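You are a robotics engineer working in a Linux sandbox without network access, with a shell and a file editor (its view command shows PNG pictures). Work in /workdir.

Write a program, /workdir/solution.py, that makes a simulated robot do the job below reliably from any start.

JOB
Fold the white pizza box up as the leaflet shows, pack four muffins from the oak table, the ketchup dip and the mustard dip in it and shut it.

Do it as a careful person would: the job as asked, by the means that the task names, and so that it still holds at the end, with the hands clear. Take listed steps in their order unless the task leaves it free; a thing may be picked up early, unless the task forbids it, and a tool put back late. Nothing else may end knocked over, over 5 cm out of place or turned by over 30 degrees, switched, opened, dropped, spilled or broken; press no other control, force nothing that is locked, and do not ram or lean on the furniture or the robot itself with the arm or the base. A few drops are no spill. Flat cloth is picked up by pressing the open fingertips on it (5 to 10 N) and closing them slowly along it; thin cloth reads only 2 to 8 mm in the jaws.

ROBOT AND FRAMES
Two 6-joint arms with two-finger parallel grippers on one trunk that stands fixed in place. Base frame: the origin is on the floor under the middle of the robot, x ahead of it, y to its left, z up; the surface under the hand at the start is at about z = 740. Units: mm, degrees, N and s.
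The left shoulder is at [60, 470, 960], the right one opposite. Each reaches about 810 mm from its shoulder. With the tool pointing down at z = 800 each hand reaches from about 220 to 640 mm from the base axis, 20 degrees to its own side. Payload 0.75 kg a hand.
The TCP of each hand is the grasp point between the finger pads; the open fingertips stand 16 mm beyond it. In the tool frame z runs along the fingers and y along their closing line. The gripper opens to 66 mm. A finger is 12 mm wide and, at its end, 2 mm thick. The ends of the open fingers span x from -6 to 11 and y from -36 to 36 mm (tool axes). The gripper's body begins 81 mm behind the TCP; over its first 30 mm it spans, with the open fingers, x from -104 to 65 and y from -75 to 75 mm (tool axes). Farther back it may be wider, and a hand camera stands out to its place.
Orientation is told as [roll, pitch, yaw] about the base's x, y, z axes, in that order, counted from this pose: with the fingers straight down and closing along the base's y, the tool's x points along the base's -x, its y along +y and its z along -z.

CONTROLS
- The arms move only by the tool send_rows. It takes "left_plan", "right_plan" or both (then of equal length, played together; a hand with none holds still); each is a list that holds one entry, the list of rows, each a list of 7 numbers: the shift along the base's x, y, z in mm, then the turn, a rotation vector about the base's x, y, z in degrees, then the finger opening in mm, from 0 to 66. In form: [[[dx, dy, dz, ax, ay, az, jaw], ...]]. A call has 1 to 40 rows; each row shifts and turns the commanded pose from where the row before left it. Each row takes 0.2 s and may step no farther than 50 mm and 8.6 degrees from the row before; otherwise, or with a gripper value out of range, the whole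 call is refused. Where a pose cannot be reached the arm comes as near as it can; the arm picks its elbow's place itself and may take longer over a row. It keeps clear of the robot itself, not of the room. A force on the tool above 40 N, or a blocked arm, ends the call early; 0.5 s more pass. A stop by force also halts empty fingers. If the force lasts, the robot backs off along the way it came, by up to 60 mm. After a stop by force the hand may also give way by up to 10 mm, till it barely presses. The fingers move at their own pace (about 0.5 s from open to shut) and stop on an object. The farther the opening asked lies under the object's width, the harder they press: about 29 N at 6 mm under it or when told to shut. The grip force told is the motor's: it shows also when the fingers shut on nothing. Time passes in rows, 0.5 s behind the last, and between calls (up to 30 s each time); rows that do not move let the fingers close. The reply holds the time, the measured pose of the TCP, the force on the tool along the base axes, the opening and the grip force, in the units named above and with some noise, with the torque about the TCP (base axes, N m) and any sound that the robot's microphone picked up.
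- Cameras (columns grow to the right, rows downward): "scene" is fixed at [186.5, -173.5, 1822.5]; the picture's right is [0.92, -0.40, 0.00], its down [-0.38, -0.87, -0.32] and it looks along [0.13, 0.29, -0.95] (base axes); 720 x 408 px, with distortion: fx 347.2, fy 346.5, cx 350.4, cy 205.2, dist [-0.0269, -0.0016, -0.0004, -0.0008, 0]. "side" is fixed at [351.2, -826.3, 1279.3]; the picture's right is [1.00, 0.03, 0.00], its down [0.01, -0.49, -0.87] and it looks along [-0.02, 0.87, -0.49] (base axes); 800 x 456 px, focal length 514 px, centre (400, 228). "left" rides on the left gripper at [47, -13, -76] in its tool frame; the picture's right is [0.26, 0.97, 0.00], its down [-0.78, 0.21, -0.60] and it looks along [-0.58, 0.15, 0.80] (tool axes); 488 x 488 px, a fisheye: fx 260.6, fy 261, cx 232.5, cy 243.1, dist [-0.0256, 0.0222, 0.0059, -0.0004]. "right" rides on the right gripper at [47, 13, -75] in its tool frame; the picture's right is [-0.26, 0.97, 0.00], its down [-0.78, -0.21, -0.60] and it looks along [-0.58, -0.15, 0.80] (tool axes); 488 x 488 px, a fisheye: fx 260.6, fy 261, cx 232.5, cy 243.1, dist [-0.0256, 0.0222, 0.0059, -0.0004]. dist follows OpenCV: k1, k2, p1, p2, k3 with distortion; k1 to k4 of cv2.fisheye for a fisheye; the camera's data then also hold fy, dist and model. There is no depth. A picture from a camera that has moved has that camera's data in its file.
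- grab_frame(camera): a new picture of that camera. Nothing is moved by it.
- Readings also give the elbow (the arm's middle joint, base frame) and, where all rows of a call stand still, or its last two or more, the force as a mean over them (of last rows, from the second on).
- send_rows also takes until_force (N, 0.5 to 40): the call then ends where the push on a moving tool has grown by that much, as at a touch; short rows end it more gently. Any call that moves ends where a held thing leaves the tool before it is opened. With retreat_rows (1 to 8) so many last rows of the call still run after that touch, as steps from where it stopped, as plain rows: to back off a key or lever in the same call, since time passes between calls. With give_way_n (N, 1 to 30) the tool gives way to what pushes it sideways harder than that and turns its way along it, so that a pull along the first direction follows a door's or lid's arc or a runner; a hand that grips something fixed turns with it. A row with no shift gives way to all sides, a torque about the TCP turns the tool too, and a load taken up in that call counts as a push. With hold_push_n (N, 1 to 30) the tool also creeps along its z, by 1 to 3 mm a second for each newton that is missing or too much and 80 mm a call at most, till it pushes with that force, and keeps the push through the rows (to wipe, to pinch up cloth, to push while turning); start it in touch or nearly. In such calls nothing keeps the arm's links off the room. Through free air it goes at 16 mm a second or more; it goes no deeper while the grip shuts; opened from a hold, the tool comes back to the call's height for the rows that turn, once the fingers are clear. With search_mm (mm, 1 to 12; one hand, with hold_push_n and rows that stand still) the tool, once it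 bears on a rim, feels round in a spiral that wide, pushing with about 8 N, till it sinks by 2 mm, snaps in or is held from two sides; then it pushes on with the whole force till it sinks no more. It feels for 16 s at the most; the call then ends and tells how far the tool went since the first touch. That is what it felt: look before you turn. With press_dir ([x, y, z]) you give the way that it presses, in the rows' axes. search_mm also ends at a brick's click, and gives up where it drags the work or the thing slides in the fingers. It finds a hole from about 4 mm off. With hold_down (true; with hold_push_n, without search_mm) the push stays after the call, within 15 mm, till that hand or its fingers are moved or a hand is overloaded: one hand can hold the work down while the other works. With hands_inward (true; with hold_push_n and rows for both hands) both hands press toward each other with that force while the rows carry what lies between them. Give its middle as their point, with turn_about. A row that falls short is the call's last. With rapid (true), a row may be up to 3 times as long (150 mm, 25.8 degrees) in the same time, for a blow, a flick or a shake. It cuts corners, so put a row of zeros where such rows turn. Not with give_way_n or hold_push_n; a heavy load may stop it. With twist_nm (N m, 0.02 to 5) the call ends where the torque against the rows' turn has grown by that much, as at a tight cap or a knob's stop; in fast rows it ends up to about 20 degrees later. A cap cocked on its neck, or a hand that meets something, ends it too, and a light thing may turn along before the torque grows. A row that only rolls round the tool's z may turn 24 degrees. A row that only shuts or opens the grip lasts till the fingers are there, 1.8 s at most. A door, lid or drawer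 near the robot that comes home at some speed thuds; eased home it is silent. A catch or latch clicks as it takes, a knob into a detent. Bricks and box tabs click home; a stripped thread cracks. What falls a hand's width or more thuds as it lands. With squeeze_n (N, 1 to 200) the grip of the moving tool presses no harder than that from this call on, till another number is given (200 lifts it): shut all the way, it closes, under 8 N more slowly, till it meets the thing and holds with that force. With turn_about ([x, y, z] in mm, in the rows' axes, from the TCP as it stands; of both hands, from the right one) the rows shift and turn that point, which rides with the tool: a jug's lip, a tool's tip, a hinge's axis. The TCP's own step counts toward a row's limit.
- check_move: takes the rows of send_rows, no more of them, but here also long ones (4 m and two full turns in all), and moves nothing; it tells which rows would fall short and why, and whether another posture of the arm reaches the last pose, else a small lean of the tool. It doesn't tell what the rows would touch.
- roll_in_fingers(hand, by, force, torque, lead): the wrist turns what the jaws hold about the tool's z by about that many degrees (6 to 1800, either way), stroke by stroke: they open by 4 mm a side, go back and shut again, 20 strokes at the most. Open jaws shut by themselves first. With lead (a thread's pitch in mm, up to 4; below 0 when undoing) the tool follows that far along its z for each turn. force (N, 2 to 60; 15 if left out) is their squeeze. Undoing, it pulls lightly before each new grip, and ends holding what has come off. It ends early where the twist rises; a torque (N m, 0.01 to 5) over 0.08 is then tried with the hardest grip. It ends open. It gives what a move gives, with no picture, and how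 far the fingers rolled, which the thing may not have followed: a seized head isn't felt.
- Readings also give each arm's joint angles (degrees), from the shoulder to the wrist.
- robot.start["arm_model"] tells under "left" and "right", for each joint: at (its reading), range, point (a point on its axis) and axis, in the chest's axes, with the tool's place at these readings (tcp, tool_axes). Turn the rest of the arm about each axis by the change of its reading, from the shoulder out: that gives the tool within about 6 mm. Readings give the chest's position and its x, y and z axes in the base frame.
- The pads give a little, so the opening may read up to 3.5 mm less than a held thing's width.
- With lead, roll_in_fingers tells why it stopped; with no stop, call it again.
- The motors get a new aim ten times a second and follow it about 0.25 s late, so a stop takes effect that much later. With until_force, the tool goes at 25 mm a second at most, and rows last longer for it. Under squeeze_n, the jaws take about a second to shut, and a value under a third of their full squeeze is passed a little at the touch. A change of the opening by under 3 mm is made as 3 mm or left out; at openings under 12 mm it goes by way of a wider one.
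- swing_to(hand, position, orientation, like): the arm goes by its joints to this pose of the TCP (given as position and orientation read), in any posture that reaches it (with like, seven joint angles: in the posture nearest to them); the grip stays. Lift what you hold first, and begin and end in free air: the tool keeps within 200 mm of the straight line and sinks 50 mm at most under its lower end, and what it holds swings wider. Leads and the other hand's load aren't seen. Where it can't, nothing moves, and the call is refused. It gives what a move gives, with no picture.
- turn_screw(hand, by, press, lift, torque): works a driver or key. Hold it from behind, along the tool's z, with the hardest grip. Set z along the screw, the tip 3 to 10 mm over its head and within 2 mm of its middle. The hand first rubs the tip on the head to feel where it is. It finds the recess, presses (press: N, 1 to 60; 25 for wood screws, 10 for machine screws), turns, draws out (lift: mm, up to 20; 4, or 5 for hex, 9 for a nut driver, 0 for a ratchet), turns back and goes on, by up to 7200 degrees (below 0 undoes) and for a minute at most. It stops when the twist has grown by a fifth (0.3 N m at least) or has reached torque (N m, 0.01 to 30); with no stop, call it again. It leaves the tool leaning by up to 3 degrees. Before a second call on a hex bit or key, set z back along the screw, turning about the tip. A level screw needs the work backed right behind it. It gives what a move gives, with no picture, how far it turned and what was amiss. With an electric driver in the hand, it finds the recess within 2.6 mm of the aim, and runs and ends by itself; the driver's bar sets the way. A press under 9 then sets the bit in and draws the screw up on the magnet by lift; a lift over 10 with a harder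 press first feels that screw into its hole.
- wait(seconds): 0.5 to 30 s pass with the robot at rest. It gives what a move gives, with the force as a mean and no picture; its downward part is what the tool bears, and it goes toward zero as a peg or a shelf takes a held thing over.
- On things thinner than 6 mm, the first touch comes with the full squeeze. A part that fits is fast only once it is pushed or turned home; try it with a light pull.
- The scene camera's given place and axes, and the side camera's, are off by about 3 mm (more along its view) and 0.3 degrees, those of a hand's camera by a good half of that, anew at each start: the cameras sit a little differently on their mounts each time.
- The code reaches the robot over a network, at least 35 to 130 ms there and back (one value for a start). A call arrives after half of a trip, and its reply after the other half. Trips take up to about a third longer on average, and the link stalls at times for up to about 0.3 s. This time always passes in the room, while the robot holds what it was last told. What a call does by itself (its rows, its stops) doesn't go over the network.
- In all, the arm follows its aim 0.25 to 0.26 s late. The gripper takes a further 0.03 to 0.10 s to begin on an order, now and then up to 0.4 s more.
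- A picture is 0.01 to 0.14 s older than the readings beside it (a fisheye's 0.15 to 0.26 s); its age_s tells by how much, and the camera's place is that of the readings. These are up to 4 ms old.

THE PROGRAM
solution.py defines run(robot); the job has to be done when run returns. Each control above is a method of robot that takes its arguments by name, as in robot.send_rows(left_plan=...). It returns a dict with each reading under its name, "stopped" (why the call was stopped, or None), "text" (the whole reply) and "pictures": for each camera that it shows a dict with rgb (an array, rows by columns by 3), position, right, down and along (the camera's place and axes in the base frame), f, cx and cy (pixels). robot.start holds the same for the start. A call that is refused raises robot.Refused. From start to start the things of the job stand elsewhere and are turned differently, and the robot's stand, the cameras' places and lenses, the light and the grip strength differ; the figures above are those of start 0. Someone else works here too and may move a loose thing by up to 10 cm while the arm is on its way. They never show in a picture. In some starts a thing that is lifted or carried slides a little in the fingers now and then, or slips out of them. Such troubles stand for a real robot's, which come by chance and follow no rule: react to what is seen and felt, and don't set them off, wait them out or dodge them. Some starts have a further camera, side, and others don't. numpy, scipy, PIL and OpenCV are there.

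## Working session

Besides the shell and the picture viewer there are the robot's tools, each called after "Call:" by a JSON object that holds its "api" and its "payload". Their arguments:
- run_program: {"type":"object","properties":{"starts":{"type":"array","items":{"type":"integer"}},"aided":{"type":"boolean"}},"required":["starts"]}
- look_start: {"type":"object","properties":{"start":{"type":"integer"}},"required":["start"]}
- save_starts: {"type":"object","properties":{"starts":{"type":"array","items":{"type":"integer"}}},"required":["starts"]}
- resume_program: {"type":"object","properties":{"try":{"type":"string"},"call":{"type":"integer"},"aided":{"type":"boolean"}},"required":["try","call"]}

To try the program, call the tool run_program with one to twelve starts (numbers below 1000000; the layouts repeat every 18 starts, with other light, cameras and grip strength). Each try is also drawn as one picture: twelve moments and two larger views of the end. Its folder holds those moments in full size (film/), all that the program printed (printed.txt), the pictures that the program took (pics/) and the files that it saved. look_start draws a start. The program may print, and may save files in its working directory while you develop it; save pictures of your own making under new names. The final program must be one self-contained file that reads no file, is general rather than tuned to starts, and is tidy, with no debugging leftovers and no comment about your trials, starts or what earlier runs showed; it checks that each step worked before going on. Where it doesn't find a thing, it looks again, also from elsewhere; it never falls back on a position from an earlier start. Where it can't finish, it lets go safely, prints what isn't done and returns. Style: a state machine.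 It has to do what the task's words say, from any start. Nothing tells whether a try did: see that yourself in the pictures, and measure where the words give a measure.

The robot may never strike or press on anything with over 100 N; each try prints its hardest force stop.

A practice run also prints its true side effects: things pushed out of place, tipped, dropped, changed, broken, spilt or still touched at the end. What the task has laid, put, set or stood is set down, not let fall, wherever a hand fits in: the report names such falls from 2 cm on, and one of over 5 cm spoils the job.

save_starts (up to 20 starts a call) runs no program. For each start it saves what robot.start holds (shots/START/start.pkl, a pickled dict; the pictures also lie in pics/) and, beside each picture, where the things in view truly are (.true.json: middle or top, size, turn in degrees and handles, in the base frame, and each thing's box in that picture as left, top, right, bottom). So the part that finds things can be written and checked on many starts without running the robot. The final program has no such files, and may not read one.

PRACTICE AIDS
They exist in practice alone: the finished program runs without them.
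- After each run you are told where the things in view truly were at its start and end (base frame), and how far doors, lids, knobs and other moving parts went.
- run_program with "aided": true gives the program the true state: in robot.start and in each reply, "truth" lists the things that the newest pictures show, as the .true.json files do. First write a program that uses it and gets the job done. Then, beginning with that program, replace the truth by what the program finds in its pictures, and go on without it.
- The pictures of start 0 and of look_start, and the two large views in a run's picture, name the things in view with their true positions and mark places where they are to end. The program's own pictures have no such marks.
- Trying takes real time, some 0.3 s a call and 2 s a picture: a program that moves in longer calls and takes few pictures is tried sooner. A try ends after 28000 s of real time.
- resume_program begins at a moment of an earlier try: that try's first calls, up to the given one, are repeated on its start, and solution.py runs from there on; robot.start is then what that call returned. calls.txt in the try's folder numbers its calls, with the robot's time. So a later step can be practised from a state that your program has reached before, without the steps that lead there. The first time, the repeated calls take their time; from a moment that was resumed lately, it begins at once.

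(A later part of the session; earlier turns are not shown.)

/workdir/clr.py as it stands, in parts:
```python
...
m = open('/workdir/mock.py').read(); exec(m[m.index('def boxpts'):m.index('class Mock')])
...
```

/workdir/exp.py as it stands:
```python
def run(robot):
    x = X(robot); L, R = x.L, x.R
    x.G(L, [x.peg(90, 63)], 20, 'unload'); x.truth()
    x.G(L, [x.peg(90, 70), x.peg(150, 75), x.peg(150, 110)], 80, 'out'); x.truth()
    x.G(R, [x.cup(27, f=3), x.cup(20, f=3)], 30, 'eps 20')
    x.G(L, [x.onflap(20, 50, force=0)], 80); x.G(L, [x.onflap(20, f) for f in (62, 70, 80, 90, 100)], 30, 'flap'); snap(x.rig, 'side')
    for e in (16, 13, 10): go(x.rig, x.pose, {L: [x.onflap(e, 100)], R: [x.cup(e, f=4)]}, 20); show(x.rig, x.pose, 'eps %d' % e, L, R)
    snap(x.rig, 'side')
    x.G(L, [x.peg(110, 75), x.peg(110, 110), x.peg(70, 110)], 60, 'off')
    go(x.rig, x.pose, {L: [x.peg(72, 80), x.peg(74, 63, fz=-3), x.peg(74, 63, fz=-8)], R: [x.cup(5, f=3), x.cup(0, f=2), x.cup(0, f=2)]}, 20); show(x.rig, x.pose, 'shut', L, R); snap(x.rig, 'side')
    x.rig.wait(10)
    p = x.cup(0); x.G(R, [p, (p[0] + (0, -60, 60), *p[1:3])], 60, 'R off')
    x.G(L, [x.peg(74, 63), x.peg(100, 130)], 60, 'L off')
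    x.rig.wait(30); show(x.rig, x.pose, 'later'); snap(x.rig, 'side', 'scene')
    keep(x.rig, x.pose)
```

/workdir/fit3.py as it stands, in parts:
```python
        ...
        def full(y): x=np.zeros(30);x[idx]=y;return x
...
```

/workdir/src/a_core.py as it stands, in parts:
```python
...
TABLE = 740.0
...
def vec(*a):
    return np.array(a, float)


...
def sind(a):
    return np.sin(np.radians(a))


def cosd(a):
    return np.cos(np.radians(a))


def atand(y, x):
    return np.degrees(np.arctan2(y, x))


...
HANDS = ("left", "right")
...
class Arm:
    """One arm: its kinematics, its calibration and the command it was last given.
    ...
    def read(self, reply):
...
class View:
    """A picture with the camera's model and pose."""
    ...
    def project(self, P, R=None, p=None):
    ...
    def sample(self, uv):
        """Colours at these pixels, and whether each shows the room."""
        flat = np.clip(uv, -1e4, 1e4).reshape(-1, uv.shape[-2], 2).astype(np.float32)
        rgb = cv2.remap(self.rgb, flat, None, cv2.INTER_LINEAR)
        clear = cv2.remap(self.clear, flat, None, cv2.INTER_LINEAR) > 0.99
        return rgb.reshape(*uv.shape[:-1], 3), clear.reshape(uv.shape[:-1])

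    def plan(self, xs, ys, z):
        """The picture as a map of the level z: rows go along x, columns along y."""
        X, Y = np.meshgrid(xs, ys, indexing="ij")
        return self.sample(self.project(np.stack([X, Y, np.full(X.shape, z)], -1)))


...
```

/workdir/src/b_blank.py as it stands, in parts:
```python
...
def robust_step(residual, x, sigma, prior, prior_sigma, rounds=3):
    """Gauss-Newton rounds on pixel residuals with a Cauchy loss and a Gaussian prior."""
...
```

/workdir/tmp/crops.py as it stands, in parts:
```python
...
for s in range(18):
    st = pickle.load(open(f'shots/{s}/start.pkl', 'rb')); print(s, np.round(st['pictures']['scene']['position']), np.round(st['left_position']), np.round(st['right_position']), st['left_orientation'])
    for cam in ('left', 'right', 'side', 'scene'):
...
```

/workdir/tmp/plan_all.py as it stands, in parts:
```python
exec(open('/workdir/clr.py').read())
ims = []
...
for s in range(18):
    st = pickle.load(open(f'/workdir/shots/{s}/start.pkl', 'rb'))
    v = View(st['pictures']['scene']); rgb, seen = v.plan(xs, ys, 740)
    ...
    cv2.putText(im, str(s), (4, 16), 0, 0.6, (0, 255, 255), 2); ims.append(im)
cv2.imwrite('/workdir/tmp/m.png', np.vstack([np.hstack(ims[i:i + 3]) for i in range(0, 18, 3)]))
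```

```bash
cd /workdir && cat > src/b_items.py <<'EOF'


# ----------------------------------------------------- muffins and dip cups

CELL = 2.0


def ring_means(image, inner, outer, sectors=1):
    """The mean of a map over each sector of a ring round every cell."""
    n = int(outer / CELL) + 1
    x, y = np.mgrid[-n:n + 1, -n:n + 1] * CELL
    ring = (np.hypot(x, y) >= inner) & (np.hypot(x, y) <= outer)
    sector = np.floor(atand(y, x) * sectors / 360) % sectors
    kernels = [(ring & (sector == k)).astype(np.float32) for k in range(sectors)]
    return np.array([cv2.filter2D(image, -1, k / k.sum()) for k in kernels])


def tints(rgb):
    """How yellow, how red and how pale each colour is."""
    total = rgb.sum(-1) + 15
    return (rgb[..., 1] - rgb[..., 2]) / total, (rgb[..., 0] - rgb[..., 1]) / total, (rgb[..., 2] + 5) / total


def find_items(view, low, high, ground=TABLE):
    """Muffins and dips that stand between two corners of the table: a list of (kind, point, score)."""
    xs, ys = np.arange(low[0] - 36, high[0] + 36, CELL), np.arange(low[1] - 36, high[1] + 36, CELL)
    rgb, seen = view.plan(xs, ys, ground + 27)
    yellow, red, pale = tints(rgb)
    whole = ring_means(seen.astype(np.float32), 0, 26)[0] > 0.97
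    crust = ring_means(yellow, 11, 19, 6)
    dome = np.sort(crust - ring_means(yellow, 28, 34, 6), 0)[1]
    dot = cv2.dilate(ring_means(red, 0, 4)[0], np.ones((7, 7))) - ring_means(red, 13, 20)[0]
    muffin = np.minimum(dome / 0.035, np.minimum(dot / 0.04, (crust.min(0) - 0.07) / 0.035)) + dome
    lid = ring_means(pale, 19, 24, 6)
    label = ring_means(pale, 0, 14, 3).max(0)
    bright = ring_means(rgb[..., 2], 19, 24, 6).min(0) / (ring_means(rgb[..., 2], 0, 14)[0] + 10)
    dip = np.minimum((lid.min(0) - label) / 0.05, bright / 1.3)
    score = np.maximum(muffin, dip) * whole
    found = []
    while score.max() > 1:
        i, j = np.unravel_index(score.argmax(), score.shape)
        kind = "muffin"
        if dip[i, j] > 1:
            patch = np.s_[max(i - 5, 0):i + 6, max(j - 5, 0):j + 6]
            kind = "mustard" if yellow[patch].mean() > 0.5 * red[patch].mean() else "ketchup"
        point = centre_item(view, kind, vec(xs[i], ys[j]), ground)
        if point is not None:
            found.append((kind, point, float(score[i, j])))
        score[max(i - 17, 0):i + 18, max(j - 17, 0):j + 18] = 0
    return found


def centre_item(view, kind, point, ground):
    """Fit a circle to a muffin's dome or to a dip's label. Returns its middle, or None if it is no such circle."""
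    radius, height = (23.5, 22.5) if kind == "muffin" else (17.0, 31.0)
    angles = np.arange(0, 360, 10.0)
    out = np.c_[cosd(angles), sind(angles)]
    for reach in (8, 4):
        r = np.arange(radius - reach - 2, radius + reach + 2.01, 0.5)
        xy = point + out[:, None] * r[:, None]
        rgb, seen = view.sample(view.project(np.dstack([xy, np.full(xy.shape[:2], ground + height)])))
        yellow, _, pale = tints(rgb)
        inside = yellow * np.sqrt(rgb[..., 0]) if kind == "muffin" else -pale
        fall = (inside[:, :-6] - inside[:, 6:]) * seen.all(1)[:, None]
        edge, x = r[3 + fall.argmax(1)], vec(0, 0, radius)
        ok = fall.max(1) > 0.25 * np.median(fall.max(1))
        x = robust_step(lambda c: (edge - out @ c[:2] - c[2]) * ok, x, 1.0, x, vec(10, 10, 2))
        point = point + x[:2]
    fits = ok & (np.abs(edge - out @ x[:2] - x[2]) < 2.5)
    return point if fits.mean() > 0.6 and abs(x[2] - radius) < 3.5 else None
EOF
cat > tmp/t_items.py <<'EOF'
exec(open('/workdir/clr.py').read()); import json, time
miss = fp = n = 0; errs = {}; scores = {}
for s in range(36):
    st = pickle.load(open(f'/workdir/shots/{s}/start.pkl', 'rb'))
    allt = {}
    for f in glob.glob(f'/workdir/shots/{s}/pics/*.true.json'):
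        for t in json.load(open(f))['things']:
            if t['name'] == 'muffin' or 'dip' in t['name']: allt[tuple(t['centre'][:2])] = t['name'].split()[0]
    for cam in ('scene', 'left', 'right', 'side'):
        if cam not in st['pictures']: continue
        v = View(st['pictures'][cam], Arm(cam, st) if cam in HANDS else None)
        t0 = time.time(); got = find_items(v, (150, -750), (850, 650)); dt = time.time() - t0
        tol = 45 if cam in HANDS else 20
        for k, p, sc in got:
            d = {c: np.hypot(*(p - c)) for c in allt}; c = min(d, key=d.get)
            if d[c] > tol or allt[c] != k: fp += 1; print(s, cam, 'FALSE', k, p, round(sc, 1), allt[c], round(d[c]))
            else: errs.setdefault(cam, []).append(d[c]); scores.setdefault((cam, k), []).append(sc)
        for t in json.load(open(f'/workdir/shots/{s}/pics/000_{cam}.true.json'))['things']:
            if (t['name'] == 'muffin' or 'dip' in t['name']) and not any(np.hypot(*(p - t['centre'][:2])) < tol for k, p, sc in got) and 'box' in t:
                l, tp, r, b = t['box']; im = cv2.cvtColor(np.asarray(st['pictures'][cam]['rgb']), cv2.COLOR_RGB2BGR); w = int(max(r - l, b - tp) * 1.8)
                c = cv2.resize(cv2.getRectSubPix(im, (w, w), ((l + r) / 2, (tp + b) / 2)), (60, 60)); cv2.putText(c, f'{s}{cam[:2]}', (0, 9), 0, 0.35, (0, 255, 255))
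                if cam != 'side': errs.setdefault('miss', []).append(c)
M = errs.pop('miss'); M += [M[0] * 0] * (-len(M) % 20); cv2.imwrite('/workdir/tmp/m.png', np.vstack([np.hstack(M[i:i + 20]) for i in range(0, len(M), 20)]))
print(dt, {k: (len(v), np.percentile(v, [50, 95]).round(1)) for k, v in errs.items()}, {k: np.percentile(v, [0, 10, 50]).round(1) for k, v in scores.items()})
EOF
python3 tmp/t_items.py
```

```text
0 side FALSE muffin [279.6 431.6] 2.4 muffin 38
0 side FALSE muffin [432.6 377.9] 1.9 muffin 32
0 side FALSE mustard [545.1 364.6] 1.8 muffin 54
0 side FALSE mustard [ 486.2 -204.2] 1.3 mustard 38
5 side FALSE mustard [ 358.9 -560.9] 2.0 mustard 52
8 side FALSE mustard [ 458.1 -636.1] 2.2 mustard 48
8 side FALSE ketchup [ 477.1 -485.2] 1.6 ketchup 51
10 right FALSE mustard [ 358.2 -406. ] 1.4 mustard 71
11 right FALSE mustard [ 408.3 -436.6] 1.3 mustard 73
11 side FALSE muffin [287.8 200.7] 1.9 muffin 45
11 side FALSE muffin [363.8 220.8] 1.7 muffin 49
11 side FALSE ketchup [ 282.5 -395.7] 1.4 ketchup 37
12 side FALSE ketchup [ 319.4 -335.8] 1.9 ketchup 46
12 side FALSE mustard [ 303.9 -456.3] 1.7 mustard 40
15 side FALSE muffin [565.5 126.1] 2.1 muffin 53
15 side FALSE mustard [ 516.  -485.3] 2.0 mustard 49
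15 side FALSE muffin [442.8 224. ] 1.9 muffin 53
15 side FALSE ketchup [ 590.1 -529.6] 1.8 ketchup 48
16 right FALSE ketchup [ 382.9 -524.3] 1.6 ketchup 49
18 side FALSE ketchup [ 354.6 -401.6] 1.5 ketchup 54
19 side FALSE muffin [414.4 341.4] 1.9 muffin 42
19 side FALSE muffin [485.4 362.7] 1.8 muffin 41
21 side FALSE mustard [244.1 103. ] 2.3 muffin 56
21 side FALSE mustard [542.9 188.4] 2.0 muffin 57
21 side FALSE muffin [418.8 195.8] 1.9 muffin 37
21 side FALSE mustard [ 470.1 -535.7] 1.7 mustard 38
21 side FALSE ketchup [ 556.2 -527. ] 1.7 ketchup 37
22 side FALSE muffin [322.5 370. ] 2.0 muffin 38
22 side FALSE muffin [406.5 381.7] 1.9 muffin 37
22 side FALSE muffin [483.1 335.2] 1.8 muffin 37
23 side FALSE muffin [633.3 107.4] 1.6 muffin 46
23 side FALSE muffin [306.5 222.4] 1.6 muffin 38
23 side FALSE ketchup [ 548.4 -444. ] 1.4 ketchup 43
24 right FALSE mustard [ 341.3 -457.7] 1.3 mustard 66
24 side FALSE muffin [ 344.9 -554.7] 1.7 mustard 37
24 side FALSE ketchup [ 438.4 -587. ] 1.3 ketchup 55
26 side FALSE ketchup [ 482.3 -477.6] 1.6 ketchup 42
27 side FALSE muffin [439.8 429.8] 2.1 muffin 38
27 side FALSE muffin [370.4 399.9] 1.4 muffin 35
27 side FALSE muffin [ 331.  -333.7] 1.4 mustard 47
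28 right FALSE mustard [ 359.2 -406.3] 1.3 mustard 70
28 side FALSE muffin [ 383.5 -434.4] 1.4 mustard 35
29 side FALSE muffin [295.4 192. ] 2.1 muffin 52
29 side FALSE muffin [370.3 203.1] 1.6 muffin 65
29 side FALSE ketchup [ 292.5 -409.1] 1.6 ketchup 47
29 side FALSE mustard [ 426.3 -536.6] 1.4 mustard 41
30 side FALSE mustard [ 315.1 -464.8] 2.0 mustard 46
30 side FALSE muffin [288.2 298.1] 1.6 muffin 97
30 side FALSE ketchup [ 329.6 -342.2] 1.2 ketchup 50
33 side FALSE mustard [ 511.6 -460.3] 1.4 mustard 34
33 side FALSE ketchup [ 585.8 -505. ] 1.3 ketchup 36
35 side FALSE muffin [ 588.  -337.5] 1.3 mustard 47
0.3404207229614258 {'scene': (172, array([ 5.1, 11.1])), 'left': (115, array([14. , 32.4])), 'right': (48, array([26.9, 41.6])), 'side': (122, array([3.5, 9.6]))} {('scene', 'muffin'): array([1. , 1.6, 2.3]), ('scene', 'ketchup'): array([1.2, 1.5, 2.1]), ('scene', 'mustard'): array([1.3, 1.7, 2.6]), ('left', 'muffin'): array([1. , 1.7, 2.7]), ('right', 'ketchup'): array([1.1, 1.2, 1.7]), ('side', 'ketchup'): array([1.1, 1.2, 2. ]), ('side', 'mustard'): array([1. , 1.1, 2.2]), ('side', 'muffin'): array([1. , 1.1, 1.6]), ('right', 'muffin'): array([1.4, 1.4, 1.9]), ('right', 'mustard'): array([1. , 1.1, 1.9])}
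```

View /workdir/tmp/m.png

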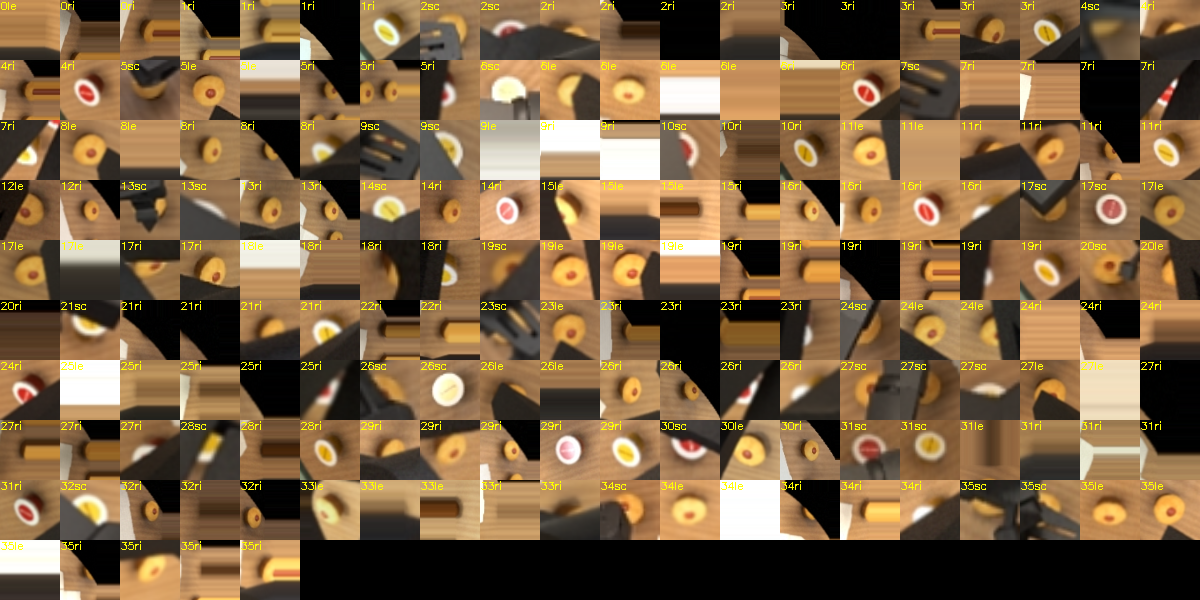

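```bash
cd /workdir; ls; cat mk.sh last.sh pm.sh; wc -l src/*
```

```text
__pycache__
base.py
clr.py
exp.py
fit1.py
fit2.py
fit3.py
fit4.py
fit5.py
fit6.py
fit7.py
fit8.py
geo.py
kin.py
last.sh
mk.sh
mock.py
mont.py
pics
plan.py
pm.sh
runs
shots
solution.py
src
start0
t.py
t_blank.py
tmp
#!/bin/bash
# mk.sh exp.py [state.pkl]
cd /workdir; cat src/[a-w]_*.py src/[xy]_*.py $1 > solution.py
[ -n "$2" ] && echo "STATE = '$(base64 -w0 $2)'" >> solution.py
python3 -m py_compile solution.py
#!/bin/bash
cd /workdir; d=$(ls -d runs/* | tail -1); echo $d; grep -v ^err $d/log.txt | sed 's/  */ /g; s/\. / /g; s/\[ /[/g'  | sed "s/'//g; s/ back ear/Be/g; s/ front ear/Fe/g; s/left/l/g; s/right/r/g" | sed -E "s/($1): [-0-9.]+,? ?//g"; tail -1 $d/calls.txt
#!/bin/bash
# pm.sh cam cols scale [crop x0 y0 x1 y1]: montage of the last run's own pictures
cd /workdir; python3 - "$@" <<'P'
import sys, glob, cv2, numpy as np, os
cam, cols, sc = sys.argv[1], int(sys.argv[2]), float(sys.argv[3]); crop = [int(v) for v in sys.argv[4:8]]
d = sorted(glob.glob('runs/*'))[-1]
fs = sorted(glob.glob(d + '/pics/*_%s.png' % cam), key=lambda f: int(os.path.basename(f).split('_')[0]))[int(os.environ.get('SKIP', 1)):]
ims = []
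for f in fs:
    im = cv2.imread(f)
    if crop: im = im[crop[1]:crop[3], crop[0]:crop[2]]
    im = cv2.resize(im, None, fx=sc, fy=sc, interpolation=cv2.INTER_AREA if sc < 1 else cv2.INTER_CUBIC)
    cv2.putText(im, os.path.basename(f)[:-4], (2, 12), 0, 0.45, (0, 255, 255), 1); ims.append(im)
while len(ims) % cols: ims.append(ims[0] * 0)
cv2.imwrite('tmp/m.png', np.vstack([np.hstack(ims[i:i + cols]) for i in range(0, len(ims), cols)]))
P
  254 src/a_core.py
  199 src/b_blank.py
   39 src/b_box.py
   70 src/b_items.py
  117 src/c_rig.py
   34 src/d_fold.py
   66 src/x_dev.py
  119 src/y_exp.py
  898 total
```

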